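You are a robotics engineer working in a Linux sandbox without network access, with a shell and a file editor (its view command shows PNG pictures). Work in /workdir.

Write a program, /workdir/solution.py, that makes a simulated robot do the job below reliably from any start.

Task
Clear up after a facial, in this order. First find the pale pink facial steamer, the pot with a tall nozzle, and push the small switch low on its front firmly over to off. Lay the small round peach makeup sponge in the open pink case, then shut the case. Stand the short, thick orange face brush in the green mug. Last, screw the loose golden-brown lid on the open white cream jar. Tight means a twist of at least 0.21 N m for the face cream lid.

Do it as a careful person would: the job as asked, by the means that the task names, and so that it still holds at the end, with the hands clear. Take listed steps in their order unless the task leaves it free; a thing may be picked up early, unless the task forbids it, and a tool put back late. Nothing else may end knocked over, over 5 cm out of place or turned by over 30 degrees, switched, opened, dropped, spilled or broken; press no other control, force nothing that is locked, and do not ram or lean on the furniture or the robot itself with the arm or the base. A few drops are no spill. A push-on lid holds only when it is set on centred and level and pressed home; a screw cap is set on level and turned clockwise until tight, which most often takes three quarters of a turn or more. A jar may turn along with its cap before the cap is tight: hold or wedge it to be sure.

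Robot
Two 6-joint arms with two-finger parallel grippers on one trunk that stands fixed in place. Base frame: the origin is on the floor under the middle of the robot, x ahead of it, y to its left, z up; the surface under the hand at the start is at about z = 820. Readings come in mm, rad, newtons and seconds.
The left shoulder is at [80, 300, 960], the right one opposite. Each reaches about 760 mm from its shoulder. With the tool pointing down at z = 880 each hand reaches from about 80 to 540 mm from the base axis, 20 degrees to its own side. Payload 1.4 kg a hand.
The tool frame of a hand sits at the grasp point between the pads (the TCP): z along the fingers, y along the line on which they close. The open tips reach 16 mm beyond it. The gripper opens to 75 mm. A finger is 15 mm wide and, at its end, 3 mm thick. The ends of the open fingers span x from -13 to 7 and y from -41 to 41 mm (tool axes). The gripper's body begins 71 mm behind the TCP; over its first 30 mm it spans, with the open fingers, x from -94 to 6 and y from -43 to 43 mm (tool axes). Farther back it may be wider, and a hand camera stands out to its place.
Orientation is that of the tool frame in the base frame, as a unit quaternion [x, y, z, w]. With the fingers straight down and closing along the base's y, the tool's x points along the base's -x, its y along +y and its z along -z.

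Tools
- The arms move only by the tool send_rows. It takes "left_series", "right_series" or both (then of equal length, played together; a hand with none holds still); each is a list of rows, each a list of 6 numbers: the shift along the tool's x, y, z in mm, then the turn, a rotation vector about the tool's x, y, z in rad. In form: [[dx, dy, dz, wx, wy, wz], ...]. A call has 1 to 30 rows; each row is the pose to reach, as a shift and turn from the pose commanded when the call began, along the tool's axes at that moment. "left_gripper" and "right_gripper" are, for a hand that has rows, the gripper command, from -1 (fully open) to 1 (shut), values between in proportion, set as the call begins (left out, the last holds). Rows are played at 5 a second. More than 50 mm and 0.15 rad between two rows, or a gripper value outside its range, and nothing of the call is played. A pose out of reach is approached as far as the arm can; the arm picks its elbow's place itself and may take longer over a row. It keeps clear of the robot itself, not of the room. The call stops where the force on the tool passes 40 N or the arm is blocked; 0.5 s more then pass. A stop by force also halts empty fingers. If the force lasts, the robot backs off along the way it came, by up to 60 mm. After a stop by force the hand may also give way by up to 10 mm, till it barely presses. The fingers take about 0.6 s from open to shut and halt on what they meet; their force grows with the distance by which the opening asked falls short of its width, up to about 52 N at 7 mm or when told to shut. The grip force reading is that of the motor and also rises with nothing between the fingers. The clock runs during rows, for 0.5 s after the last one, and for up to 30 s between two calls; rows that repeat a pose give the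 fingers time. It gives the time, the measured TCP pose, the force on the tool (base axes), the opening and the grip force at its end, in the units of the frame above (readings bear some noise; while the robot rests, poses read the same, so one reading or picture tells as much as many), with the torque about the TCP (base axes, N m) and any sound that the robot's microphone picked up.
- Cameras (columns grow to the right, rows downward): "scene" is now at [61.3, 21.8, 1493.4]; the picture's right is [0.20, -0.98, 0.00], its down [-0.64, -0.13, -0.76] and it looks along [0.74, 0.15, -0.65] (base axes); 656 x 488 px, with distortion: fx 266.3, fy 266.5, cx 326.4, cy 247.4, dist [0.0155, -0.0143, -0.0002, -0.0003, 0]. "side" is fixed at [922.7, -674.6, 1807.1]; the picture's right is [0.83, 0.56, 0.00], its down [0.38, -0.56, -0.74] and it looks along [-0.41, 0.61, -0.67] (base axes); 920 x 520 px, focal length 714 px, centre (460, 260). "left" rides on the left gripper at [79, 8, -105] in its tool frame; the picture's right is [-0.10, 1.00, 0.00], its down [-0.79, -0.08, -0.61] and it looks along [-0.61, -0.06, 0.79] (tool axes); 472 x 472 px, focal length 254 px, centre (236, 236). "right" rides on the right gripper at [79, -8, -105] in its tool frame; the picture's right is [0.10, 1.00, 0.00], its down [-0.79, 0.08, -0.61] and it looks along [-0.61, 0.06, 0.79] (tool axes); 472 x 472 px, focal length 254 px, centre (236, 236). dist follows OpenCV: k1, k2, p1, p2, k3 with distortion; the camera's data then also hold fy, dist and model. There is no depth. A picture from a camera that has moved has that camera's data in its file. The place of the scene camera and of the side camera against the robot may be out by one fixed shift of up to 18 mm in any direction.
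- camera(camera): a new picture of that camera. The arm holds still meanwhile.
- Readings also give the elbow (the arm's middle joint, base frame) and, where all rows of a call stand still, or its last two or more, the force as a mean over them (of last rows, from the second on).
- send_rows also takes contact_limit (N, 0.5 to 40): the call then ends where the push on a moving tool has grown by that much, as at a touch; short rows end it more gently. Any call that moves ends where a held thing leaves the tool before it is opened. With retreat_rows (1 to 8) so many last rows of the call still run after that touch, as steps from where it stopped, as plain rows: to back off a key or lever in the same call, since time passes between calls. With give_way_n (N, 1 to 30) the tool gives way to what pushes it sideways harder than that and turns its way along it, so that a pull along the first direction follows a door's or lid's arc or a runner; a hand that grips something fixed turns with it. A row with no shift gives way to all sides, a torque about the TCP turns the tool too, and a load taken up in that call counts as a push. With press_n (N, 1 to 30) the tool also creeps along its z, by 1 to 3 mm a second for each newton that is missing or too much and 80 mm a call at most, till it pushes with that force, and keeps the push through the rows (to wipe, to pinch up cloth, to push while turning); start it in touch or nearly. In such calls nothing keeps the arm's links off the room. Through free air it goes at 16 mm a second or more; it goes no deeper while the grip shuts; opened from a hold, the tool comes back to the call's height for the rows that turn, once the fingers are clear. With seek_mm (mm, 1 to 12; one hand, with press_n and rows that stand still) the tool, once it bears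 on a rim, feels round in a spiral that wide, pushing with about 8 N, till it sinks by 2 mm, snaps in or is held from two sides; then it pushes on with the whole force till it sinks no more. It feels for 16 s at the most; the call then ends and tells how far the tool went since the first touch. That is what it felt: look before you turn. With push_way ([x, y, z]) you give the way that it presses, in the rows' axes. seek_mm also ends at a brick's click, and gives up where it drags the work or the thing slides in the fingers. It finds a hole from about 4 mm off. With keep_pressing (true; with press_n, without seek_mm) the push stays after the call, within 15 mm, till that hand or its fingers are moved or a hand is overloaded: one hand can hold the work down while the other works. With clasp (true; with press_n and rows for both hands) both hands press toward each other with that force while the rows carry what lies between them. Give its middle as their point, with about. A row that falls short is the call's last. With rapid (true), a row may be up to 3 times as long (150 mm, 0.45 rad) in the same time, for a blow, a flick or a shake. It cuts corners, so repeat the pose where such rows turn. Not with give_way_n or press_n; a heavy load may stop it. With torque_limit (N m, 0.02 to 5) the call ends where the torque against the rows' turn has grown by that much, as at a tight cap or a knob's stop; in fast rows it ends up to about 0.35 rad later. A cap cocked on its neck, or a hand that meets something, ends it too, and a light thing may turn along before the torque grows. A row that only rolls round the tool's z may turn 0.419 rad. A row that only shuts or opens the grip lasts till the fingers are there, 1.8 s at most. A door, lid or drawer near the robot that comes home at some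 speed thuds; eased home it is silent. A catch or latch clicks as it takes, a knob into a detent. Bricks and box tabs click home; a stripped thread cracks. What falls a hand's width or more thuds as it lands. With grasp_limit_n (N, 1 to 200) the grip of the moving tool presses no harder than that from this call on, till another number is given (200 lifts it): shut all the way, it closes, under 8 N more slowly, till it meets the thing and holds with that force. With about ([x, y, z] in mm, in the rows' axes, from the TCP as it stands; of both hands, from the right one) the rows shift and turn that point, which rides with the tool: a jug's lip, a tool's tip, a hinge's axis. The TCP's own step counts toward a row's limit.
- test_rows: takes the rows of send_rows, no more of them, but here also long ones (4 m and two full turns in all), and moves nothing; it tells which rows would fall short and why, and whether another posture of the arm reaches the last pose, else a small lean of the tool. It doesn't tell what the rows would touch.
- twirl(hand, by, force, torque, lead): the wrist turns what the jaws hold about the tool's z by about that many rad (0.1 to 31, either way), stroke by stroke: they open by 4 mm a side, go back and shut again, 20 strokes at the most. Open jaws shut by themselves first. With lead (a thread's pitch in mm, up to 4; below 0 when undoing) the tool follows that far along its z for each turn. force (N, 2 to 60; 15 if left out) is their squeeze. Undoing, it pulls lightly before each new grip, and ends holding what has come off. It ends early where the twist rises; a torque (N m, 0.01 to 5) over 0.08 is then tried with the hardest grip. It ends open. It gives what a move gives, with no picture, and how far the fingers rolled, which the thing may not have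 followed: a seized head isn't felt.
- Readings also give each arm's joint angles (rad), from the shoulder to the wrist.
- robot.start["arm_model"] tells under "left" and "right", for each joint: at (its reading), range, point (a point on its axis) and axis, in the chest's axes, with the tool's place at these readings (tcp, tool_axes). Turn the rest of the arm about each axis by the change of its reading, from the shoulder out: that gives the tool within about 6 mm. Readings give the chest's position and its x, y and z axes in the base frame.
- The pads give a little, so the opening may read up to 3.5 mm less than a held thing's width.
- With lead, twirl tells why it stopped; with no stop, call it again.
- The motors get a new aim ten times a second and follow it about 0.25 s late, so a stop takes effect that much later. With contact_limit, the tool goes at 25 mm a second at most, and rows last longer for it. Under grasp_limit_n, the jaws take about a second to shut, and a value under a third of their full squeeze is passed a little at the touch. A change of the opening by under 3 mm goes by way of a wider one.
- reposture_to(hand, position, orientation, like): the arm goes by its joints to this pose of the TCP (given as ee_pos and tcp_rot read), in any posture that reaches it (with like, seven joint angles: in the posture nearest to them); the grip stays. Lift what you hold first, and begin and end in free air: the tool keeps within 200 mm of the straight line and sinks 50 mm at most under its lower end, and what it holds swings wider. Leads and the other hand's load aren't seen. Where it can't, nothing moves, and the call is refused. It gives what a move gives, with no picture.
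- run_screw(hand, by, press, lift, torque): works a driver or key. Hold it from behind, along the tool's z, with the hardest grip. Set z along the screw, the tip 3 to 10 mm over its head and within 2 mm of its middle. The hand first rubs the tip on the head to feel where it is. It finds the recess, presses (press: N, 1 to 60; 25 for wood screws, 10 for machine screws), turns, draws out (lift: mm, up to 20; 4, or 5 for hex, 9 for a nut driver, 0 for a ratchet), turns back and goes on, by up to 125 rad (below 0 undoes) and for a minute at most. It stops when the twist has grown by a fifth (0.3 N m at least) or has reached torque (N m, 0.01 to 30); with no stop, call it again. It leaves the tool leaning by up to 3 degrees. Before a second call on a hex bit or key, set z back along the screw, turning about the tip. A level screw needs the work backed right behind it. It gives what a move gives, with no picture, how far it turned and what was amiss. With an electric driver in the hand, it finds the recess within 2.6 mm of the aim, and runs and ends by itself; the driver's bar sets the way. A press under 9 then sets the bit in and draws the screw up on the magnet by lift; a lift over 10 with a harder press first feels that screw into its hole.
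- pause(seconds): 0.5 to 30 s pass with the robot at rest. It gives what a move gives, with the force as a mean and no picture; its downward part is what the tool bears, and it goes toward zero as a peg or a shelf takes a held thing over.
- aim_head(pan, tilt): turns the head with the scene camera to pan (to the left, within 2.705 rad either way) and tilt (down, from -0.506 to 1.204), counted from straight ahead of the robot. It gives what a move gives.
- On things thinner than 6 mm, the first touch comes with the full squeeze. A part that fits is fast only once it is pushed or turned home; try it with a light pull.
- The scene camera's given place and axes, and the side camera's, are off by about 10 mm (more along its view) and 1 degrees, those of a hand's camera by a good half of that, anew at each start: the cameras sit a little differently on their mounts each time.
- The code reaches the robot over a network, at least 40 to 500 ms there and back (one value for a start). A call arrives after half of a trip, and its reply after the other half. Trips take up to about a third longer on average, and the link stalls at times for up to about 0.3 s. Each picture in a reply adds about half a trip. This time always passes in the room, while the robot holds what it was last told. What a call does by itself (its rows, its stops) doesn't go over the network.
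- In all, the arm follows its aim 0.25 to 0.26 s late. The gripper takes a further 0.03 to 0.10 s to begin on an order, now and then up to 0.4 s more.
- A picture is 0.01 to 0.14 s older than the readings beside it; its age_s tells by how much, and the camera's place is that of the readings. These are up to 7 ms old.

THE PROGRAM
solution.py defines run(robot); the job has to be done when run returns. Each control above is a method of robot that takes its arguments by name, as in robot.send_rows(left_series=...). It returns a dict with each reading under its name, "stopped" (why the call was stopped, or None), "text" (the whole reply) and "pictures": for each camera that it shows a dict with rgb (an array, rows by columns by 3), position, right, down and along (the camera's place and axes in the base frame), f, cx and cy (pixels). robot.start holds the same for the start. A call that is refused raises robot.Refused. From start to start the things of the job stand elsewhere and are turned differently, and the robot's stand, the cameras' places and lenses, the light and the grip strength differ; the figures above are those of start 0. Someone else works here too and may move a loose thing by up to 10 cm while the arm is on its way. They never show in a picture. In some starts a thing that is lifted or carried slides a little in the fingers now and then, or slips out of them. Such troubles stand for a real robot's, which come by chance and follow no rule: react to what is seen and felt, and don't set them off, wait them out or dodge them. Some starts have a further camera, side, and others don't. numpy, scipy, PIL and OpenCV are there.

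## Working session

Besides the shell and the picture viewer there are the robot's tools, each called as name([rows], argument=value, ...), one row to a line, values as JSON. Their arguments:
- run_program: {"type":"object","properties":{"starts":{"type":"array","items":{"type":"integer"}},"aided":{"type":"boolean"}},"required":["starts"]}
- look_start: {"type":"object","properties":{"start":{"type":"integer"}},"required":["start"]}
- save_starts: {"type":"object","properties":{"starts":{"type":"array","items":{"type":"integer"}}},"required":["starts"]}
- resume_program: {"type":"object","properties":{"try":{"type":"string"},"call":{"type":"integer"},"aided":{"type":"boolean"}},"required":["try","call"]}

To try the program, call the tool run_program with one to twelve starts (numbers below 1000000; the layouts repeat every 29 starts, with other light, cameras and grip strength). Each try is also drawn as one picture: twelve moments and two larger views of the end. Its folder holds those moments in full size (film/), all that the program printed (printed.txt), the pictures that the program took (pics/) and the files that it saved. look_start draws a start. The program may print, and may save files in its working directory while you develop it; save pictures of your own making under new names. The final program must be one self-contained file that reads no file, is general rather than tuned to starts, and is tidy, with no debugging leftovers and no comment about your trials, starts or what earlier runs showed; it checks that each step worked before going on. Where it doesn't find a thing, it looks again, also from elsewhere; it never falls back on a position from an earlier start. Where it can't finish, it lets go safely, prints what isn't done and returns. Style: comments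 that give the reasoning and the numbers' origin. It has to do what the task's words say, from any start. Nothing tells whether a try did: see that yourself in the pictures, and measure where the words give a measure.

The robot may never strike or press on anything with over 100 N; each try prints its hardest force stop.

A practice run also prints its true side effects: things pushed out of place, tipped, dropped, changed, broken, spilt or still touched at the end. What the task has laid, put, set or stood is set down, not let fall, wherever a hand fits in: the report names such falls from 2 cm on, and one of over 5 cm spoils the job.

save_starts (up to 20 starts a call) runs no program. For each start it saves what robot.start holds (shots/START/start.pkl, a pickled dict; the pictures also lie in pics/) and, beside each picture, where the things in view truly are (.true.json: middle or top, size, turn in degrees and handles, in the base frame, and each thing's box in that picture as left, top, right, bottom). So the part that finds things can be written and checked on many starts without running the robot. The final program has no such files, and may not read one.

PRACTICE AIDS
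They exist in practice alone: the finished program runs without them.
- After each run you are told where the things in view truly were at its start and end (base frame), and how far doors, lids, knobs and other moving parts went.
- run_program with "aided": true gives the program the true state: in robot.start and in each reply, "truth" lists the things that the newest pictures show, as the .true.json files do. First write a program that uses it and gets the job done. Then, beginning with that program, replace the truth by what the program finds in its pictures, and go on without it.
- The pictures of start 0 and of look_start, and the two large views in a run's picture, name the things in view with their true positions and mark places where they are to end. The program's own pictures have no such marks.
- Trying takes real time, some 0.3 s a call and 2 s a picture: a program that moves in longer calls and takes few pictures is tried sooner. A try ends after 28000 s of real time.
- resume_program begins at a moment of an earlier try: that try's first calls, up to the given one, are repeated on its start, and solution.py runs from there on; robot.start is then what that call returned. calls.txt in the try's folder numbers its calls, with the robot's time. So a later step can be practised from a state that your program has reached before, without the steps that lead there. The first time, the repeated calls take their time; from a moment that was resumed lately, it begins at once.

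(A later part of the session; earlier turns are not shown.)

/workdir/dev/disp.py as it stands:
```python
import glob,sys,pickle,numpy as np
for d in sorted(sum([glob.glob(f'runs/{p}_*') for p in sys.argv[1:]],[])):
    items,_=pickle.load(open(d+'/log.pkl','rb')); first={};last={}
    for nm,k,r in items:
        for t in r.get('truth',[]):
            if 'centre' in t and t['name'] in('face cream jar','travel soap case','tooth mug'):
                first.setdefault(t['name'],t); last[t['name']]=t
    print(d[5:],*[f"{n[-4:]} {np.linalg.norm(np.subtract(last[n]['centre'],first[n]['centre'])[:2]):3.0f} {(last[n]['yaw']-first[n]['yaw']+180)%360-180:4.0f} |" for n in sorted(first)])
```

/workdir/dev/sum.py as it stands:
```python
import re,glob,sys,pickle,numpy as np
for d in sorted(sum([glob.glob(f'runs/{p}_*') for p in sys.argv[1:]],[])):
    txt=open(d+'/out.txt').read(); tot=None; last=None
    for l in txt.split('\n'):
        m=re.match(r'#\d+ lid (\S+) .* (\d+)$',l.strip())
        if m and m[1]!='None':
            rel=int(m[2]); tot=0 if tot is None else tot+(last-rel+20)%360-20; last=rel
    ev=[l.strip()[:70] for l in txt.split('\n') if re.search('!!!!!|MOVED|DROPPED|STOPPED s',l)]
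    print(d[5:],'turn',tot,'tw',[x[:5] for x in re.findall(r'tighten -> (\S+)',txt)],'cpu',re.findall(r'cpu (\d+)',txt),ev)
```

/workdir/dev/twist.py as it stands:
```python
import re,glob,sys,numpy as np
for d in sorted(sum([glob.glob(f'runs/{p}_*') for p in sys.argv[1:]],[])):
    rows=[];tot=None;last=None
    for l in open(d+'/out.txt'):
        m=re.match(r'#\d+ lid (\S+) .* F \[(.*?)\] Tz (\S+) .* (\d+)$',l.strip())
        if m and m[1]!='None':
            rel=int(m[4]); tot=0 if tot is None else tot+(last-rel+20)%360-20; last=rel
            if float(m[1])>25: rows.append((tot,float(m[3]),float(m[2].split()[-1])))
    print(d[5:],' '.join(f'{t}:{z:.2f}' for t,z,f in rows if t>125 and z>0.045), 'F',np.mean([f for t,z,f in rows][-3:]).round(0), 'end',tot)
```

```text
truly, at the end (base frame, mm): steamer switch middle [726.0, 165.0, 836.0], turned to -9.0 degrees (shut -9.0, open 9.0); makeup sponge middle [430.0, -86.0, 838.0]; travel soap case top [426.0, -85.0, 823.0], turned -81.0 degrees; travel soap case lid middle [425.0, -85.0, 859.0], turned to 0.1 degrees (shut 0.0, open 140.0); silicone face brush middle [432.0, 535.0, 883.0], turned -7.0 degrees; mint mug top [433.0, 535.0, 824.0], turned 43.0 degrees; face cream jar middle [560.0, 123.0, 843.0], turned -101.0 degrees; face cream lid middle [560.0, 123.0, 864.0], turned 129.0 degrees; travel soap case middle [426.0, -85.0, 838.0], turned -81.0 degrees; facial steamer middle [814.0, 160.0, 927.0], turned -90.0 degrees; comb middle [765.0, 310.0, 822.0], turned -82.0 degrees; folded glasses middle [650.0, 420.0, 841.0], turned -85.0 degrees; gel nail tip middle [740.0, -107.0, 849.0], turned -90.0 degrees; gel nail tip middle [740.0, -126.0, 849.0], turned -90.0 degrees; gel nail tip middle [740.0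, -145.0, 849.0], turned -90.0 degrees; steamer nozzle middle [856.0, 160.0, 1056.0], turned to -0.0 degrees (shut 0.0, open 45.0)
truly, parts that move: steamer switch turns from -9 (shut) to 9 (open) degrees: 9 at the start, -9 to 9 on the way, -9 at the end; travel soap case lid turns from 0 (shut) to 140 (open) degrees: 100 at the start, 0.1 to 100 on the way, 0.1 at the end; hand soap pump slides from 0 (shut) to 12 (open) mm: -0 at the start, -0 to -0 on the way, -0 at the end; left bench drawer slides from 0 (shut) to 400 (open) mm: 0 at the start, 0 to 0 on the way, 0 at the end; steamer nozzle turns from 0 (shut) to 45 (open) degrees: -0 at the start, -0 to -0 on the way, -0 at the end; middle bench drawer slides from 0 (shut) to 400 (open) mm: 0 at the start, 0 to 0 on the way, 0 at the end; UV start key slides from 0 (shut) to 3 (open) mm: -0 at the start, -0 to -0 on the way, -0 at the end; ultrasonic start key slides from 0 (shut) to 3 (open) mm: -0 at the start, -0 to -0 on the way, -0 at the end
All done.  The lid bore a twist of 0.30 N m.

start 250: the program ran to its end; ended at 386 s after 201 calls; force stops 0; side effects: none; picture: runs/043_start250/film.png
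truly, at the start (base frame, mm): steamer switch middle [726.0, 165.0, 836.0], turned to 9.0 degrees (shut -9.0, open 9.0); makeup sponge middle [610.0, 30.0, 834.0]; travel soap case top [516.0, -146.0, 823.0], turned -121.0 degrees; travel soap case lid middle [551.0, -167.0, 892.0], turned to 100.0 degrees (shut 0.0, open 140.0); silicone face brush middle [545.0, 227.0, 879.0], turned -44.0 degrees; mint mug top [422.0, 460.0, 824.0], turned -5.0 degrees; face cream jar middle [489.0, 348.0, 843.0], turned 101.0 degrees; electric toothbrush middle [419.0, -380.0, 840.0], turned -90.0 degrees; tooth mug middle [438.0, 459.0, 869.0], turned -5.0 degrees; mouthwash bottle middle [450.0, -450.0, 904.0], turned -90.0 degrees; mouthwash cap middle [450.0, -450.0, 982.0], turned -90.0 degrees; travel soap case middle [516.0, -146.0, 838.0], turned -121.0 degrees; electric toothbrush middle [429.0, -495.0, 840.0], turned -90.0 degrees; face cream lid middle [470.0, 90.0, 826.0], turned -90.0 degrees; nail polish cap middle [650.0, -200.0, 858.0], turned -90.0 degrees; folded glasses middle [650.0, 420.0, 841.0], turned -85.0 degrees
truly, at the end (base frame, mm): steamer switch middle [726.0, 165.0, 836.0], turned to -9.0 degrees (shut -9.0, open 9.0); makeup sponge middle [512.0, -142.0, 838.0]; travel soap case top [514.0, -145.0, 823.0], turned -121.0 degrees; travel soap case lid middle [514.0, -145.0, 859.0], turned to -0.0 degrees (shut 0.0, open 140.0); silicone face brush middle [422.0, 459.0, 883.0], turned 6.0 degrees; mint mug top [422.0, 460.0, 824.0], turned -5.0 degrees; face cream jar middle [489.0, 342.0, 843.0], turned 98.0 degrees; face cream lid middle [489.0, 342.0, 864.0], turned 99.0 degrees; tooth mug middle [438.0, 459.0, 869.0], turned -5.0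 degrees; folded glasses middle [650.0, 420.0, 841.0], turned -85.0 degrees; left bench drawer middle [560.0, 396.0, 669.0], slid to 0.0 (shut 0.0, open 400.0); comb middle [765.0, 310.0, 822.0], turned -82.0 degrees; jade bangle middle [755.0, 440.0, 825.0], turned -90.0 degrees; water jug middle [682.0, 586.0, 895.0], turned -120.0 degrees; mouthwash cap middle [450.0, -450.0, 982.0], turned -90.0 degrees; facial steamer middle [814.0, 160.0, 927.0], turned -90.0 degrees
truly, parts that move: steamer switch turns from -9 (shut) to 9 (open) degrees: 9 at the start, -9 to 9 on the way, -9 at the end; travel soap case lid turns from 0 (shut) to 140 (open) degrees: 100 at the start, -0 to 100 on the way, -0 at the end; hand soap pump slides from 0 (shut) to 12 (open) mm: -0 at the start, -0 to -0 on the way, -0 at the end; left bench drawer slides from 0 (shut) to 400 (open) mm: 0 at the start, 0 to 0 on the way, 0 at the end; steamer nozzle turns from 0 (shut) to 45 (open) degrees: -0 at the start, -0 to -0 on the way, -0 at the end; middle bench drawer slides from 0 (shut) to 400 (open) mm: 0 at the start, 0 to 0 on the way, 0 at the end; UV start key slides from 0 (shut) to 3 (open) mm: -0 at the start, -0 to -0 on the way, -0 at the end
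All done.  The lid bore a twist of 0.30 N m.

start 251: the program ran to its end; ended at 334 s after 177 calls; force stops 0; side effects: none; picture: runs/043_start251/film.png
truly, at the start (base frame, mm): steamer switch middle [726.0, 165.0, 836.0], turned to 9.0 degrees (shut -9.0, open 9.0); makeup sponge middle [610.0, 30.0, 834.0]; travel soap case top [538.0, -119.0, 823.0], turned -131.0 degrees; travel soap case lid middle [569.0, -146.0, 892.0], turned to 100.0 degrees (shut 0.0, open 140.0); silicone face brush middle [477.0, 322.0, 879.0], turned -87.0 degrees; mint mug top [448.0, 498.0, 824.0], turned -150.0 degrees; face cream jar middle [382.0, 226.0, 843.0], turned 120.0 degrees; electric toothbrush middle [419.0, -380.0, 840.0], turned -90.0 degrees; mouthwash bottle middle [450.0, -450.0, 904.0], turned -90.0 degrees; mouthwash cap middle [450.0, -450.0, 982.0], turned -90.0 degrees; tooth mug middle [434.0, 490.0, 869.0], turned -150.0 degrees; electric toothbrush middle [429.0, -495.0, 840.0], turned -90.0 degrees; face cream lid middle [470.0, 90.0, 826.0], turned -90.0 degrees; travel soap case middle [538.0, -119.0, 838.0], turned -131.0 degrees; nail polish cap middle [650.0, -200.0, 858.0], turned -90.0 degrees; folded glasses middle [650.0, 420.0, 841.0], turned -85.0 degrees
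truly, at the end (base frame, mm): steamer switch middle [726.0, 165.0, 836.0], turned to -9.0 degrees (shut -9.0, open 9.0); makeup sponge middle [537.0, -118.0, 838.0]; travel soap case top [537.0, -118.0, 823.0], turned -132.0 degrees; travel soap case lid middle [536.0, -118.0, 859.0], turned to 0.1 degrees (shut 0.0, open 140.0); silicone face brush middle [447.0, 497.0, 883.0], turned -57.0 degrees; mint mug top [448.0, 498.0, 824.0], turned -150.0 degrees; face cream jar middle [385.0, 217.0, 843.0], turned 110.0 degrees; face cream lid middle [385.0, 217.0, 864.0], turned 104.0 degrees; tooth mug middle [434.0, 490.0, 869.0], turned -150.0 degrees; folded glasses middle [650.0, 420.0, 841.0], turned -85.0 degrees; left bench drawer middle [560.0, 396.0, 669.0], slid to 0.0 (shut 0.0, open 400.0); mouthwash cap middle [450.0, -450.0, 982.0], turned -90.0 degrees; travel soap case middle [537.0, -118.0, 838.0], turned -132.0 degrees; mouthwash bottle middle [450.0, -450.0, 904.0], turned -90.0 degrees; hand soap pump middle [509.0, -550.0, 975.0], slid to -0.0 (shut 0.0, open 12.0); comb middle [765.0, 310.0, 822.0], turned -82.0 degrees
truly, parts that move: steamer switch turns from -9 (shut) to 9 (open) degrees: 9 at the start, -9 to 9 on the way, -9 at the end; travel soap case lid turns from 0 (shut) to 140 (open) degrees: 100 at the start, 0.1 to 100 on the way, 0.1 at the end; hand soap pump slides from 0 (shut) to 12 (open) mm: -0 at the start, -0 to -0 on the way, -0 at the end; left bench drawer slides from 0 (shut) to 400 (open) mm: 0 at the start, 0 to 0 on the way, 0 at the end; middle bench drawer slides from 0 (shut) to 400 (open) mm: 0 at the start, 0 to 0 on the way, 0 at the end; steamer nozzle turns from 0 (shut) to 45 (open) degrees: -0 at the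 start, -0 to -0 on the way, -0 at the end; UV start key slides from 0 (shut) to 3 (open) mm: -0 at the start, -0 to -0 on the way, -0 at the end; ultrasonic start key slides from 0 (shut) to 3 (open) mm: -0 at the start, -0 to -0 on the way, -0 at the end
All done.  The lid bore a twist of 0.32 N m.

start 252: the program ran to its end; ended at 438 s after 204 calls; force stops 0; side effects: none; picture: runs/043_start252/film.png
truly, at the start (base frame, mm): steamer switch middle [726.0, 165.0, 836.0], turned to 9.0 degrees (shut -9.0, open 9.0); makeup sponge middle [610.0, 30.0, 834.0]; travel soap case top [436.0, -146.0, 823.0], turned 149.0 degrees; travel soap case lid middle [415.0, -181.0, 892.0], turned to 100.0 degrees (shut 0.0, open 140.0); silicone face brush middle [473.0, 306.0, 879.0], turned -63.0 degrees; mint mug top [459.0, 448.0, 824.0], turned -14.0 degrees; face cream jar middle [599.0, 156.0, 843.0], turned 158.0 degrees; electric toothbrush middle [419.0, -380.0, 840.0], turned -90.0 degrees; tooth mug middle [474.0, 444.0, 869.0], turned -14.0 degrees; mouthwash bottle middle [450.0, -450.0, 904.0], turned -90.0 degrees; travel soap case middle [436.0, -146.0, 838.0], turned 149.0 degrees; mouthwash cap middle [450.0, -450.0, 982.0], turned -90.0 degrees; electric toothbrush middle [429.0, -495.0, 840.0], turned -90.0 degrees; face cream lid middle [470.0, 90.0, 826.0], turned -90.0 degrees; nail polish cap middle [650.0, -200.0, 858.0], turned -90.0 degrees; folded glasses middle [650.0, 420.0, 841.0], turned -85.0 degrees
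truly, at the end (base frame, mm): steamer switch middle [726.0, 165.0, 836.0], turned to -9.0 degrees (shut -9.0, open 9.0); makeup sponge middle [436.0, -146.0, 838.0]; travel soap case top [438.0, -143.0, 823.0], turned 148.0 degrees; travel soap case lid middle [438.0, -142.0, 859.0], turned to -0.0 degrees (shut 0.0, open 140.0); silicone face brush middle [462.0, 451.0, 883.0], turned -13.0 degrees; face cream jar middle [597.0, 157.0, 843.0], turned 159.0 degrees; face cream lid middle [597.0, 157.0, 864.0], turned 138.0 degrees; comb middle [765.0, 310.0, 822.0], turned -82.0 degrees; facial steamer middle [814.0, 160.0, 927.0], turned -90.0 degrees; folded glasses middle [650.0, 420.0, 841.0], turned -85.0 degrees; UV start key middle [842.0, 305.0, 865.0], slid to -0.0 (shut 0.0, open 3.0); tooth mug middle [474.0, 444.0, 869.0], turned -14.0 degrees; steamer nozzle middle [856.0, 160.0, 1056.0], turned to -0.0 degrees (shut 0.0, open 45.0); gel nail tip middle [740.0, -107.0, 849.0], turned -90.0 degrees; gel nail tip middle [740.0, -126.0, 849.0], turned -90.0 degrees; left bench drawer middle [560.0, 396.0, 669.0], slid to 0.0 (shut 0.0, open 400.0)
truly, parts that move: steamer switch turns from -9 (shut) to 9 (open) degrees: 9 at the start, -9 to 9 on the way, -9 at the end; travel soap case lid turns from 0 (shut) to 140 (open) degrees: 100 at the start, -0 to 100 on the way, -0 at the end; hand soap pump slides from 0 (shut) to 12 (open) mm: -0 at the start, -0 to -0 on the way, -0 at the end; left bench drawer slides from 0 (shut) to 400 (open) mm: 0 at the start, 0 to 0 on the way, 0 at the end; steamer nozzle turns from 0 (shut) to 45 (open) degrees: -0 at the start, -0 to -0 on the way, -0 at the end; UV start key slides from 0 (shut) to 3 (open)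 mm: -0 at the start, -0 to -0 on the way, -0 at the end; middle bench drawer slides from 0 (shut) to 400 (open) mm: 0 at the start, 0 to 0 on the way, 0 at the end
All done.  The lid bore a twist of 0.28 N m.

start 253: the program ran to its end; ended at 428 s after 205 calls; force stops 0; side effects: none; picture: runs/043_start253/film.png
truly, at the start (base frame, mm): steamer switch middle [726.0, 165.0, 836.0], turned to 9.0 degrees (shut -9.0, open 9.0); makeup sponge middle [610.0, 30.0, 834.0]; travel soap case top [608.0, -79.0, 823.0], turned -140.0 degrees; travel soap case lid middle [634.0, -110.0, 892.0], turned to 100.0 degrees (shut 0.0, open 140.0); silicone face brush middle [553.0, 193.0, 879.0], turned 16.0 degrees; mint mug top [540.0, 557.0, 824.0], turned -162.0 degrees; face cream jar middle [426.0, 186.0, 843.0], turned 92.0 degrees; electric toothbrush middle [419.0, -380.0, 840.0], turned -90.0 degrees; mouthwash bottle middle [450.0, -450.0, 904.0], turned -90.0 degrees; mouthwash cap middle [450.0, -450.0, 982.0], turned -90.0 degrees; electric toothbrush middle [429.0, -495.0, 840.0], turned -90.0 degrees; face cream lid middle [470.0, 90.0, 826.0], turned -90.0 degrees; nail polish cap middle [650.0, -200.0, 858.0], turned -90.0 degrees; folded glasses middle [650.0, 420.0, 841.0], turned -85.0 degrees; nail polish bottle middle [650.0, -200.0, 837.0], turned -90.0 degrees; left bench drawer middle [560.0, 396.0, 669.0], slid to 0.0 (shut 0.0, open 400.0)
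truly, at the end (base frame, mm): steamer switch middle [726.0, 165.0, 836.0], turned to -9.0 degrees (shut -9.0, open 9.0); makeup sponge middle [610.0, -81.0, 838.0]; travel soap case top [607.0, -78.0, 823.0], turned -141.0 degrees; travel soap case lid middle [607.0, -78.0, 859.0], turned to -0.0 degrees (shut 0.0, open 140.0); silicone face brush middle [537.0, 558.0, 883.0], turned 66.0 degrees; face cream jar middle [412.0, 191.0, 843.0], turned 86.0 degrees; face cream lid middle [412.0, 191.0, 864.0], turned 94.0 degrees; folded glasses middle [650.0, 420.0, 841.0], turned -85.0 degrees; travel soap case middle [607.0, -78.0, 838.0], turned -141.0 degrees; left bench drawer middle [560.0, 396.0, 669.0], slid to 0.0 (shut 0.0, open 400.0); tooth mug middle [525.0, 552.0, 869.0], turned -162.0 degrees; comb middle [765.0, 310.0, 822.0], turned -82.0 degrees; mouthwash cap middle [450.0, -450.0, 982.0], turned -90.0 degrees; mouthwash bottle middle [450.0, -450.0, 904.0], turned -90.0 degrees; facial steamer middle [814.0, 160.0, 927.0], turned -90.0 degrees; jade bangle middle [755.0, 440.0, 825.0], turned -90.0 degrees
truly, parts that move: steamer switch turns from -9 (shut) to 9 (open) degrees: 9 at the start, -9 to 9 on the way, -9 at the end; travel soap case lid turns from 0 (shut) to 140 (open) degrees: 100 at the start, -0 to 100 on the way, -0 at the end; left bench drawer slides from 0 (shut) to 400 (open) mm: 0 at the start, 0 to 0 on the way, 0 at the end; middle bench drawer slides from 0 (shut) to 400 (open) mm: 0 at the start, 0 to 0 on the way, 0 at the end; ultrasonic start key slides from 0 (shut) to 3 (open) mm: -0 at the start, -0 to -0 on the way, -0 at the end; steamer nozzle turns from 0 (shut) to 45 (open) degrees: -0 at the start, -0 to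 -0 on the way, -0 at the end; UV start key slides from 0 (shut) to 3 (open) mm: -0 at the start, -0 to -0 on the way, -0 at the end; nail lamp key slides from 0 (shut) to 3 (open) mm: -0 at the start, -0 to -0 on the way, -0 at the end
All done.  The lid bore a twist of 0.34 N m.

start 255: the program ran to its end; ended at 447 s after 219 calls; force stops 0; side effects: none; picture: runs/043_start255/film.png
truly, at the start (base frame, mm): steamer switch middle [726.0, 165.0, 836.0], turned to 9.0 degrees (shut -9.0, open 9.0); makeup sponge middle [610.0, 30.0, 834.0]; travel soap case top [441.0, -21.0, 823.0], turned 25.0 degrees; travel soap case lid middle [424.0, 16.0, 892.0], turned to 100.0 degrees (shut 0.0, open 140.0); silicone face brush middle [557.0, 180.0, 879.0], turned 127.0 degrees; mint mug top [469.0, 514.0, 824.0], turned 27.0 degrees; face cream jar middle [560.0, 99.0, 843.0], turned -68.0 degrees; electric toothbrush middle [419.0, -380.0, 840.0], turned -90.0 degrees; mouthwash bottle middle [450.0, -450.0, 904.0], turned -90.0 degrees; mouthwash cap middle [450.0, -450.0, 982.0], turned -90.0 degrees; electric toothbrush middle [429.0, -495.0, 840.0], turned -90.0 degrees; face cream lid middle [470.0, 90.0, 826.0], turned -90.0 degrees; tooth mug middle [483.0, 521.0, 869.0], turned 27.0 degrees; nail polish cap middle [650.0, -200.0, 858.0], turned -90.0 degrees; folded glasses middle [650.0, 420.0, 841.0], turned -85.0 degrees; nail polish bottle middle [650.0, -200.0, 837.0], turned -90.0 degrees
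truly, at the end (base frame, mm): steamer switch middle [726.0, 165.0, 836.0], turned to -9.0 degrees (shut -9.0, open 9.0); makeup sponge middle [441.0, -24.0, 838.0]; travel soap case top [442.0, -22.0, 823.0], turned 26.0 degrees; travel soap case lid middle [442.0, -23.0, 859.0], turned to 0.0 degrees (shut 0.0, open 140.0); silicone face brush middle [468.0, 515.0, 883.0], turned 155.0 degrees; face cream jar middle [557.0, 102.0, 843.0], turned -82.0 degrees; face cream lid middle [557.0, 102.0, 864.0], turned 118.0 degrees; travel soap case middle [442.0, -22.0, 838.0], turned 26.0 degrees; facial steamer middle [814.0, 160.0, 927.0], turned -90.0 degrees; gel nail tip middle [740.0, -107.0, 849.0], turned -90.0 degrees; gel nail tip middle [740.0, -126.0, 849.0], turned -90.0 degrees; comb middle [765.0, 310.0, 822.0], turned -82.0 degrees; gel nail tip middle [740.0, -145.0, 849.0], turned -90.0 degrees; nail polish cap middle [650.0, -200.0, 858.0], turned -90.0 degrees; nail tip stand middle [740.0, -145.0, 833.0], turned -90.0 degrees; nail polish bottle middle [650.0, -200.0, 837.0], turned -90.0 degrees
truly, parts that move: steamer switch turns from -9 (shut) to 9 (open) degrees: 9 at the start, -9 to 9 on the way, -9 at the end; travel soap case lid turns from 0 (shut) to 140 (open) degrees: 100 at the start, 0 to 100 on the way, 0 at the end; hand soap pump slides from 0 (shut) to 12 (open) mm: -0 at the start, -0 to -0 on the way, -0 at the end; left bench drawer slides from 0 (shut) to 400 (open) mm: 0 at the start, 0 to 0 on the way, 0 at the end; steamer nozzle turns from 0 (shut) to 45 (open) degrees: -0 at the start, -0 to -0 on the way, -0 at the end; middle bench drawer slides from 0 (shut) to 400 (open) mm: 0 at the start, 0 to 0 on the way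, 0 at the end; UV start key slides from 0 (shut) to 3 (open) mm: -0 at the start, -0 to -0 on the way, -0 at the end; ultrasonic start key slides from 0 (shut) to 3 (open) mm: -0 at the start, -0 to -0 on the way, -0 at the end
All done.  The lid bore a twist of 0.34 N m.

start 256: the program ran to its end; ended at 358 s after 181 calls; force stops 0; side effects: none; picture: runs/043_start256/film.png
truly, at the start (base frame, mm): steamer switch middle [726.0, 265.0, 836.0], turned to 9.0 degrees (shut -9.0, open 9.0); makeup sponge middle [610.0, 130.0, 834.0]; travel soap case top [372.0, 31.0, 823.0], turned 20.0 degrees; travel soap case lid middle [358.0, 69.0, 892.0], turned to 100.0 degrees (shut 0.0, open 140.0); silicone face brush middle [551.0, 468.0, 879.0], turned 136.0 degrees; mint mug top [404.0, 559.0, 824.0], turned -27.0 degrees; face cream jar middle [412.0, 364.0, 843.0], turned -141.0 degrees; mouthwash bottle middle [450.0, -350.0, 904.0], turned -90.0 degrees; electric toothbrush middle [419.0, -280.0, 840.0], turned -90.0 degrees; face cream lid middle [470.0, 190.0, 826.0], turned -90.0 degrees; electric toothbrush middle [429.0, -395.0, 840.0], turned -90.0 degrees; hand soap bottle middle [520.0, -450.0, 886.0], turned -90.0 degrees; tooth mug middle [418.0, 552.0, 869.0], turned -27.0 degrees; travel soap case middle [372.0, 31.0, 838.0], turned 20.0 degrees; toothbrush middle [450.0, -551.0, 827.0], turned -90.0 degrees; left bench drawer middle [560.0, 496.0, 669.0], slid to 0.0 (shut 0.0, open 400.0)
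truly, at the end (base frame, mm): steamer switch middle [726.0, 265.0, 836.0], turned to -9.0 degrees (shut -9.0, open 9.0); makeup sponge middle [371.0, 31.0, 838.0]; travel soap case top [373.0, 30.0, 823.0], turned 20.0 degrees; travel soap case lid middle [373.0, 29.0, 859.0], turned to -0.0 degrees (shut 0.0, open 140.0); silicone face brush middle [407.0, 557.0, 883.0], turned 156.0 degrees; mint mug top [404.0, 559.0, 824.0], turned -27.0 degrees; face cream jar middle [421.0, 359.0, 843.0], turned -146.0 degrees; face cream lid middle [421.0, 359.0, 864.0], turned 113.0 degrees; tooth mug middle [418.0, 552.0, 869.0], turned -27.0 degrees; folded glasses middle [650.0, 520.0, 841.0], turned -85.0 degrees; left bench drawer middle [560.0, 496.0, 669.0], slid to 0.0 (shut 0.0, open 400.0); travel soap case middle [373.0, 30.0, 838.0], turned 20.0 degrees; comb middle [765.0, 410.0, 822.0], turned -82.0 degrees; jade bangle middle [755.0, 540.0, 825.0], turned -90.0 degrees; toothbrush middle [450.0, -551.0, 827.0], turned -90.0 degrees; facial steamer middle [814.0, 260.0, 927.0], turned -90.0 degrees
truly, parts that move: steamer switch turns from -9 (shut) to 9 (open) degrees: 9 at the start, -9 to 9 on the way, -9 at the end; travel soap case lid turns from 0 (shut) to 140 (open) degrees: 100 at the start, 0 to 100 on the way, -0 at the end; left bench drawer slides from 0 (shut) to 400 (open) mm: 0 at the start, 0 to 0 on the way, 0 at the end; UV start key slides from 0 (shut) to 3 (open) mm: -0 at the start, -0 to -0 on the way, -0 at the end; middle bench drawer slides from 0 (shut) to 400 (open) mm: 0 at the start, 0 to 0 on the way, 0 at the end; steamer nozzle turns from 0 (shut) to 45 (open) degrees: -0 at the start, -0 to -0 on the way, -0 at the end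; ultrasonic start key slides from 0 (shut) to 3 (open) mm: -0 at the start, -0 to -0 on the way, -0 at the end
All done.  The lid bore a twist of 0.30 N m.

start 257: the program ran to its end; ended at 441 s after 250 calls; force stops 0; side effects: none; picture: runs/043_start257/film.png
truly, at the start (base frame, mm): steamer switch middle [726.0, 215.0, 836.0], turned to 9.0 degrees (shut -9.0, open 9.0); makeup sponge middle [610.0, 80.0, 834.0]; travel soap case top [404.0, 43.0, 823.0], turned 167.0 degrees; travel soap case lid middle [395.0, 3.0, 892.0], turned to 100.0 degrees (shut 0.0, open 140.0); silicone face brush middle [655.0, 309.0, 879.0], turned -119.0 degrees; mint mug top [525.0, 457.0, 824.0], turned 115.0 degrees; face cream jar middle [556.0, 322.0, 843.0], turned 58.0 degrees; electric toothbrush middle [419.0, -330.0, 840.0], turned -90.0 degrees; mouthwash bottle middle [450.0, -400.0, 904.0], turned -90.0 degrees; mouthwash cap middle [450.0, -400.0, 982.0], turned -90.0 degrees; electric toothbrush middle [429.0, -445.0, 840.0], turned -90.0 degrees; face cream lid middle [470.0, 140.0, 826.0], turned -90.0 degrees; tooth mug middle [518.0, 471.0, 869.0], turned 115.0 degrees; hand soap bottle middle [520.0, -500.0, 886.0], turned -90.0 degrees; travel soap case middle [404.0, 43.0, 838.0], turned 167.0 degrees; nail polish cap middle [650.0, -150.0, 858.0], turned -90.0 degrees
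truly, at the end (base frame, mm): steamer switch middle [726.0, 215.0, 836.0], turned to -9.0 degrees (shut -9.0, open 9.0); makeup sponge middle [404.0, 43.0, 838.0]; travel soap case top [405.0, 45.0, 823.0], turned 167.0 degrees; travel soap case lid middle [405.0, 46.0, 859.0], turned to -0.0 degrees (shut 0.0, open 140.0); silicone face brush middle [520.0, 455.0, 883.0], turned -86.0 degrees; mint mug top [525.0, 457.0, 824.0], turned 115.0 degrees; face cream jar middle [552.0, 317.0, 843.0], turned 49.0 degrees; face cream lid middle [552.0, 317.0, 864.0], turned 173.0 degrees; tooth mug middle [518.0, 471.0, 869.0], turned 115.0 degrees; folded glasses middle [650.0, 470.0, 841.0], turned -85.0 degrees; comb middle [765.0, 360.0, 822.0], turned -82.0 degrees; left bench drawer middle [560.0, 446.0, 669.0], slid to 0.0 (shut 0.0, open 400.0); jade bangle middle [755.0, 490.0, 825.0], turned -90.0 degrees; UV start key middle [842.0, 355.0, 865.0], slid to -0.0 (shut 0.0, open 3.0); facial steamer middle [814.0, 210.0, 927.0], turned -90.0 degrees; travel soap case middle [405.0, 45.0, 838.0], turned 167.0 degrees
truly, parts that move: steamer switch turns from -9 (shut) to 9 (open) degrees: 9 at the start, -9 to 9 on the way, -9 at the end; travel soap case lid turns from 0 (shut) to 140 (open) degrees: 100 at the start, 0 to 100 on the way, -0 at the end; left bench drawer slides from 0 (shut) to 400 (open) mm: 0 at the start, 0 to 0 on the way, 0 at the end; UV start key slides from 0 (shut) to 3 (open) mm: -0 at the start, -0 to -0 on the way, -0 at the end; steamer nozzle turns from 0 (shut) to 45 (open) degrees: -0 at the start, -0 to -0 on the way, -0 at the end; middle bench drawer slides from 0 (shut) to 400 (open) mm: 0 at the start, 0 to 0 on the way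, 0 at the end; UV steriliser lid turns from 0 (shut) to 100 (open) degrees: -0 at the start, -0 to -0 on the way, -0 at the end; ultrasonic start key slides from 0 (shut) to 3 (open) mm: -0 at the start, -0 to -0 on the way, -0 at the end
All done.  The lid bore a twist of 0.34 N m.

start 258: the program ran to its end; ended at 337 s after 187 calls; force stops 0; side effects: none; picture: runs/043_start258/film.png
truly, at the start (base frame, mm): steamer switch middle [676.0, 165.0, 836.0], turned to 9.0 degrees (shut -9.0, open 9.0); makeup sponge middle [560.0, 30.0, 834.0]; travel soap case top [402.0, -30.0, 823.0], turned -164.0 degrees; travel soap case lid middle [413.0, -69.0, 892.0], turned to 100.0 degrees (shut 0.0, open 140.0); silicone face brush middle [460.0, 318.0, 879.0], turned -44.0 degrees; mint mug top [403.0, 504.0, 824.0], turned 159.0 degrees; face cream jar middle [371.0, 230.0, 843.0], turned 37.0 degrees; electric toothbrush middle [369.0, -380.0, 840.0], turned -90.0 degrees; mouthwash bottle middle [400.0, -450.0, 904.0], turned -90.0 degrees; electric toothbrush middle [379.0, -495.0, 840.0], turned -90.0 degrees; tooth mug middle [388.0, 510.0, 869.0], turned 159.0 degrees; face cream lid middle [420.0, 90.0, 826.0], turned -90.0 degrees; nail polish cap middle [600.0, -200.0, 858.0], turned -90.0 degrees; nail polish bottle middle [600.0, -200.0, 837.0], turned -90.0 degrees; folded glasses middle [600.0, 420.0, 841.0], turned -85.0 degrees; wax pot middle [640.0, -372.0, 864.0], turned -110.0 degrees
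truly, at the end (base frame, mm): steamer switch middle [677.0, 165.0, 836.0], turned to -9.0 degrees (shut -9.0, open 9.0); makeup sponge middle [400.0, -31.0, 838.0]; travel soap case top [402.0, -28.0, 823.0], turned -164.0 degrees; travel soap case lid middle [402.0, -28.0, 859.0], turned to -0.0 degrees (shut 0.0, open 140.0); silicone face brush middle [401.0, 506.0, 883.0], turned 6.0 degrees; mint mug top [403.0, 504.0, 824.0], turned 159.0 degrees; face cream jar middle [378.0, 225.0, 843.0], turned 33.0 degrees; face cream lid middle [378.0, 225.0, 864.0], turned 96.0 degrees; travel soap case middle [402.0, -28.0, 838.0], turned -164.0 degrees; tooth mug middle [388.0, 510.0, 869.0], turned 159.0 degrees; folded glasses middle [600.0, 420.0, 841.0], turned -85.0 degrees; left bench drawer middle [510.0, 396.0, 669.0], slid to 0.0 (shut 0.0, open 400.0); mouthwash bottle middle [400.0, -450.0, 904.0], turned -90.0 degrees; comb middle [715.0, 310.0, 822.0], turned -82.0 degrees; toothbrush middle [400.0, -651.0, 827.0], turned -90.0 degrees; electric toothbrush middle [379.0, -495.0, 840.0], turned -90.0 degrees
truly, parts that move: steamer switch turns from -9 (shut) to 9 (open) degrees: 9 at the start, -9 to 9 on the way, -9 at the end; travel soap case lid turns from 0 (shut) to 140 (open) degrees: 100 at the start, 0 to 100 on the way, -0 at the end; left bench drawer slides from 0 (shut) to 400 (open) mm: 0 at the start, 0 to 0 on the way, 0 at the end; middle bench drawer slides from 0 (shut) to 400 (open) mm: 0 at the start, 0 to 0 on the way, 0 at the end; UV start key slides from 0 (shut) to 3 (open) mm: -0 at the start, -0 to -0 on the way, -0 at the end; steamer nozzle turns from 0 (shut) to 45 (open) degrees: -0 at the start, -0 to -0 on the way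, -0 at the end; ultrasonic start key slides from 0 (shut) to 3 (open) mm: -0 at the start, -0 to -0 on the way, -0 at the end; hand soap pump slides from 0 (shut) to 12 (open) mm: -0 at the start, -0 to -0 on the way, -0 at the end
All done.  The lid bore a twist of 0.28 N m.
```

```bash
cd /workdir; python3 dev/twist.py 043 2>/dev/null; python3 dev/disp.py 043; python3 dev/sum.py 043 | cut -c1-200; sed -n '/stow_sponge/,/shut_case/p' runs/043_start246/out.txt | cut -c1-220 | head -30
```

```text
043_start246 132:0.12 147:0.12 161:0.20 174:0.34 181:0.37 181:0.05 181:0.37 181:0.34 F 36.0 end 181
043_start247 126:0.09 140:0.08 155:0.07 168:0.21 174:0.33 178:0.35 178:0.05 180:0.35 180:0.38 F 35.0 end 180
043_start248 137:0.12 152:0.12 164:0.30 174:0.45 179:0.39 179:0.37 180:0.39 F 35.0 end 180
043_start249 159:0.16 172:0.26 176:0.31 177:0.05 179:0.37 179:0.33 F 35.0 end 179
043_start250 132:0.09 146:0.10 160:0.15 170:0.22 173:0.24 181:0.34 180:0.36 F 37.0 end 180
043_start251 137:0.05 152:0.10 165:0.24 173:0.30 175:0.29 177:0.34 179:0.40 F 36.0 end 180
043_start252 132:0.10 147:0.12 160:0.20 171:0.33 173:0.33 173:0.05 176:0.30 181:0.36 F 35.0 end 181
043_start253 147:0.09 162:0.18 175:0.33 178:0.34 178:0.33 180:0.44 F 35.0 end 180
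043_start255 142:0.06 155:0.11 168:0.22 174:0.38 179:0.39 180:0.33 180:0.35 F 36.0 end 180
043_start256 136:0.05 165:0.20 175:0.33 180:0.33 180:0.36 180:0.35 F 36.0 end 180
043_start257 141:0.06 156:0.08 169:0.24 179:0.36 180:0.31 180:0.41 180:0.37 F 36.0 end 180
043_start258 137:0.06 151:0.08 164:0.18 177:0.35 180:0.31 180:0.09 180:0.32 180:0.34 F 35.0 end 180
043_start246  jar   4    0 |  mug   0    0 | case   4    0 |
043_start247  jar   1  -15 |  mug   0    0 | case   2    0 |
043_start248  jar   9   -5 |  mug   0    0 | case   3    0 |
043_start249  jar   5   -2 |  mug   0    0 | case   1    0 |
043_start250  jar   6   -3 |  mug   0    0 | case   2    0 |
043_start251  jar   9  -10 |  mug   0    0 | case   1   -1 |
043_start252  jar   2    1 |  mug   0    0 | case   4   -1 |
043_start253  jar  15   -6 |  mug   0    0 | case   1   -1 |
043_start255  jar   4  -14 |  mug   0    0 | case   1    1 |
043_start256  jar  10   -5 |  mug   0    0 | case   1    0 |
043_start257  jar   6   -9 |  mug   0    0 | case   2    0 |
043_start258  jar   9   -4 |  mug   0    0 | case   2    0 |
043_start246 turn 181 tw ['0.32'] cpu ['36'] ["DROPPED ['jar']", "!!!!! #39 Lost('the sponge is not where it was expected') ['stow_spong"]
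043_start247 turn 180 tw ['0.315'] cpu ['18'] ["DROPPED ['jar']"]
043_start248 turn 180 tw ['0.37'] cpu ['18'] ["MOVED ['jar', 'lid', 'sponge', 'switch']"]
043_start249 turn 179 tw ['0.300'] cpu ['18'] []
043_start250 turn 180 tw ['0.300'] cpu ['18'] []
043_start251 turn 180 tw ['0.320'] cpu ['17'] []
043_start252 turn 181 tw ['0.28'] cpu ['26'] ["DROPPED ['jar']"]
043_start253 turn 180 tw ['0.335'] cpu ['20'] []
043_start255 turn 180 tw ['0.335'] cpu ['26'] ["DROPPED ['jar']"]
043_start256 turn 180 tw ['0.305'] cpu ['16'] []
043_start257 turn 180 tw ['0.339'] cpu ['22'] ["DROPPED ['case']"]
043_start258 turn 180 tw ['0.28'] cpu ['18'] []
===== stow_sponge #34
#34 travel right [482.3 -20.3 967.3] q [ 33.  55.  49. -25.   0.   0.] lean 30
#34 travel left [ 360.   300.2 1030. ] q [-0. 84. 73. -0.  0.  0.] lean 12
#39 look right ('sponge',) switch:0.94/0.81/7.6 brush:0.91/1.00/4.7 jar:0.70/0.70/6.4 jar:- lid:0.98/1.00/5.5 sponge:- sponge:- switch:- switch:-
!!!!! #39 Lost('the sponge is not where it was expected') ['stow_sponge', 'lay_sponge', 'fetch', 'pick', 'take', 'approach', 'survey']
#40 travel right [ 393.  -165.   938.7] q [ 25.  71.  78. -16.  -1.  27.] lean 10
#42 look right ('case',) case:0.99/0.72/0.4
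    sponge_inside -> False
#43 travel right [ 360.  -299.8 1030. ] q [-0. 84. 73. -0.  0.  0.] lean 12
#46 look scene  sponge:- brush:0.87/1.00/0.3 case:0.98/0.96/1.0 jar:0.95/0.95/0.4 lid:0.96/1.00/0.3 mug:0.95/0.90/0.3 switch:0.88/0.88/1.4 sponge:0.95/1.00
#46 travel right [487.7 -14.5 967.2] q [ 34.  52.  46. -24.   0.   0.] lean 30
#49 look right ('sponge',) brush:0.94/1.00/0.2 jar:0.92/0.92/0.1 lid:0.98/1.00/0.2 sponge:0.97/1.00/0.7 switch:0.89/0.69/0.3
#49 travel right [528.2  22.2 894. ] q [ 37.  46.  56. -49. -11. -13.] lean 40
#51 look right ('sponge',) jar:0.93/0.93/0.9 sponge:0.98/1.00/1.0
#54 settle 3x [542.6  28.2 864.7] err [-0.8 -1.4 -0.8] [-0.3  0.2 -0. ] F [ 0.5  0.9 -0.9]
#55 look right ('sponge',) sponge:0.99/1.00/1.4
#56 settle 1x [549.3  29.9 848.8] err [-0.5  0.3 -0.5] [-0.1  0.3 -0.1] F [-1.5 -0.8 -0.2]
#57 settle 1x [553.1  31.2 840.8] err [ 0.4 -0.8 -0.3] [-0.1  0.1  0.1] F [-5.3 -3.7 -0.1]
#59 travel right [ 406.8 -160.5  892.3] q [ 17.  83. 108. -56.  19.  28.] lean 36
#62 look right ('case',) sponge:0.93/0.55 case:0.99/0.86/2.2
    held [2.  0.  6.2] [-40.3  -0.1] w 39.1
#63 settle 1x [ 408.7 -159.4  887.5] err [-0.8 -0.4 -0.9] [-0.1  0.1  0.2] F [-0.7 -0.2  1.4]
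#64 look right ('case',) sponge:0.93/0.54 case:0.99/0.86/0.8
    held [2.  0.  6.2] [-40.3  -0.1] w 39.1
#65 settle 1x [ 409.3 -159.3  868.6] err [ 0.1 -0.8  0.1] [-0.  -0.2 -0.1] F [0.  0.1 2.2]
#66 settle 1x [ 409.3 -159.3  845.1] err [0.7 0.5 0.4] [ 0.2 -0.2  0.1] F [ 0.8 -0.3  2.4]
#68 travel right [ 396.1 -163.7  938.4] q [ 25.  70.  77. -16.  -1.  27.] lean 10
#70 look right ('case',) case:0.91/0.71/1.4
    sponge_inside -> True
===== shut_case #70
```

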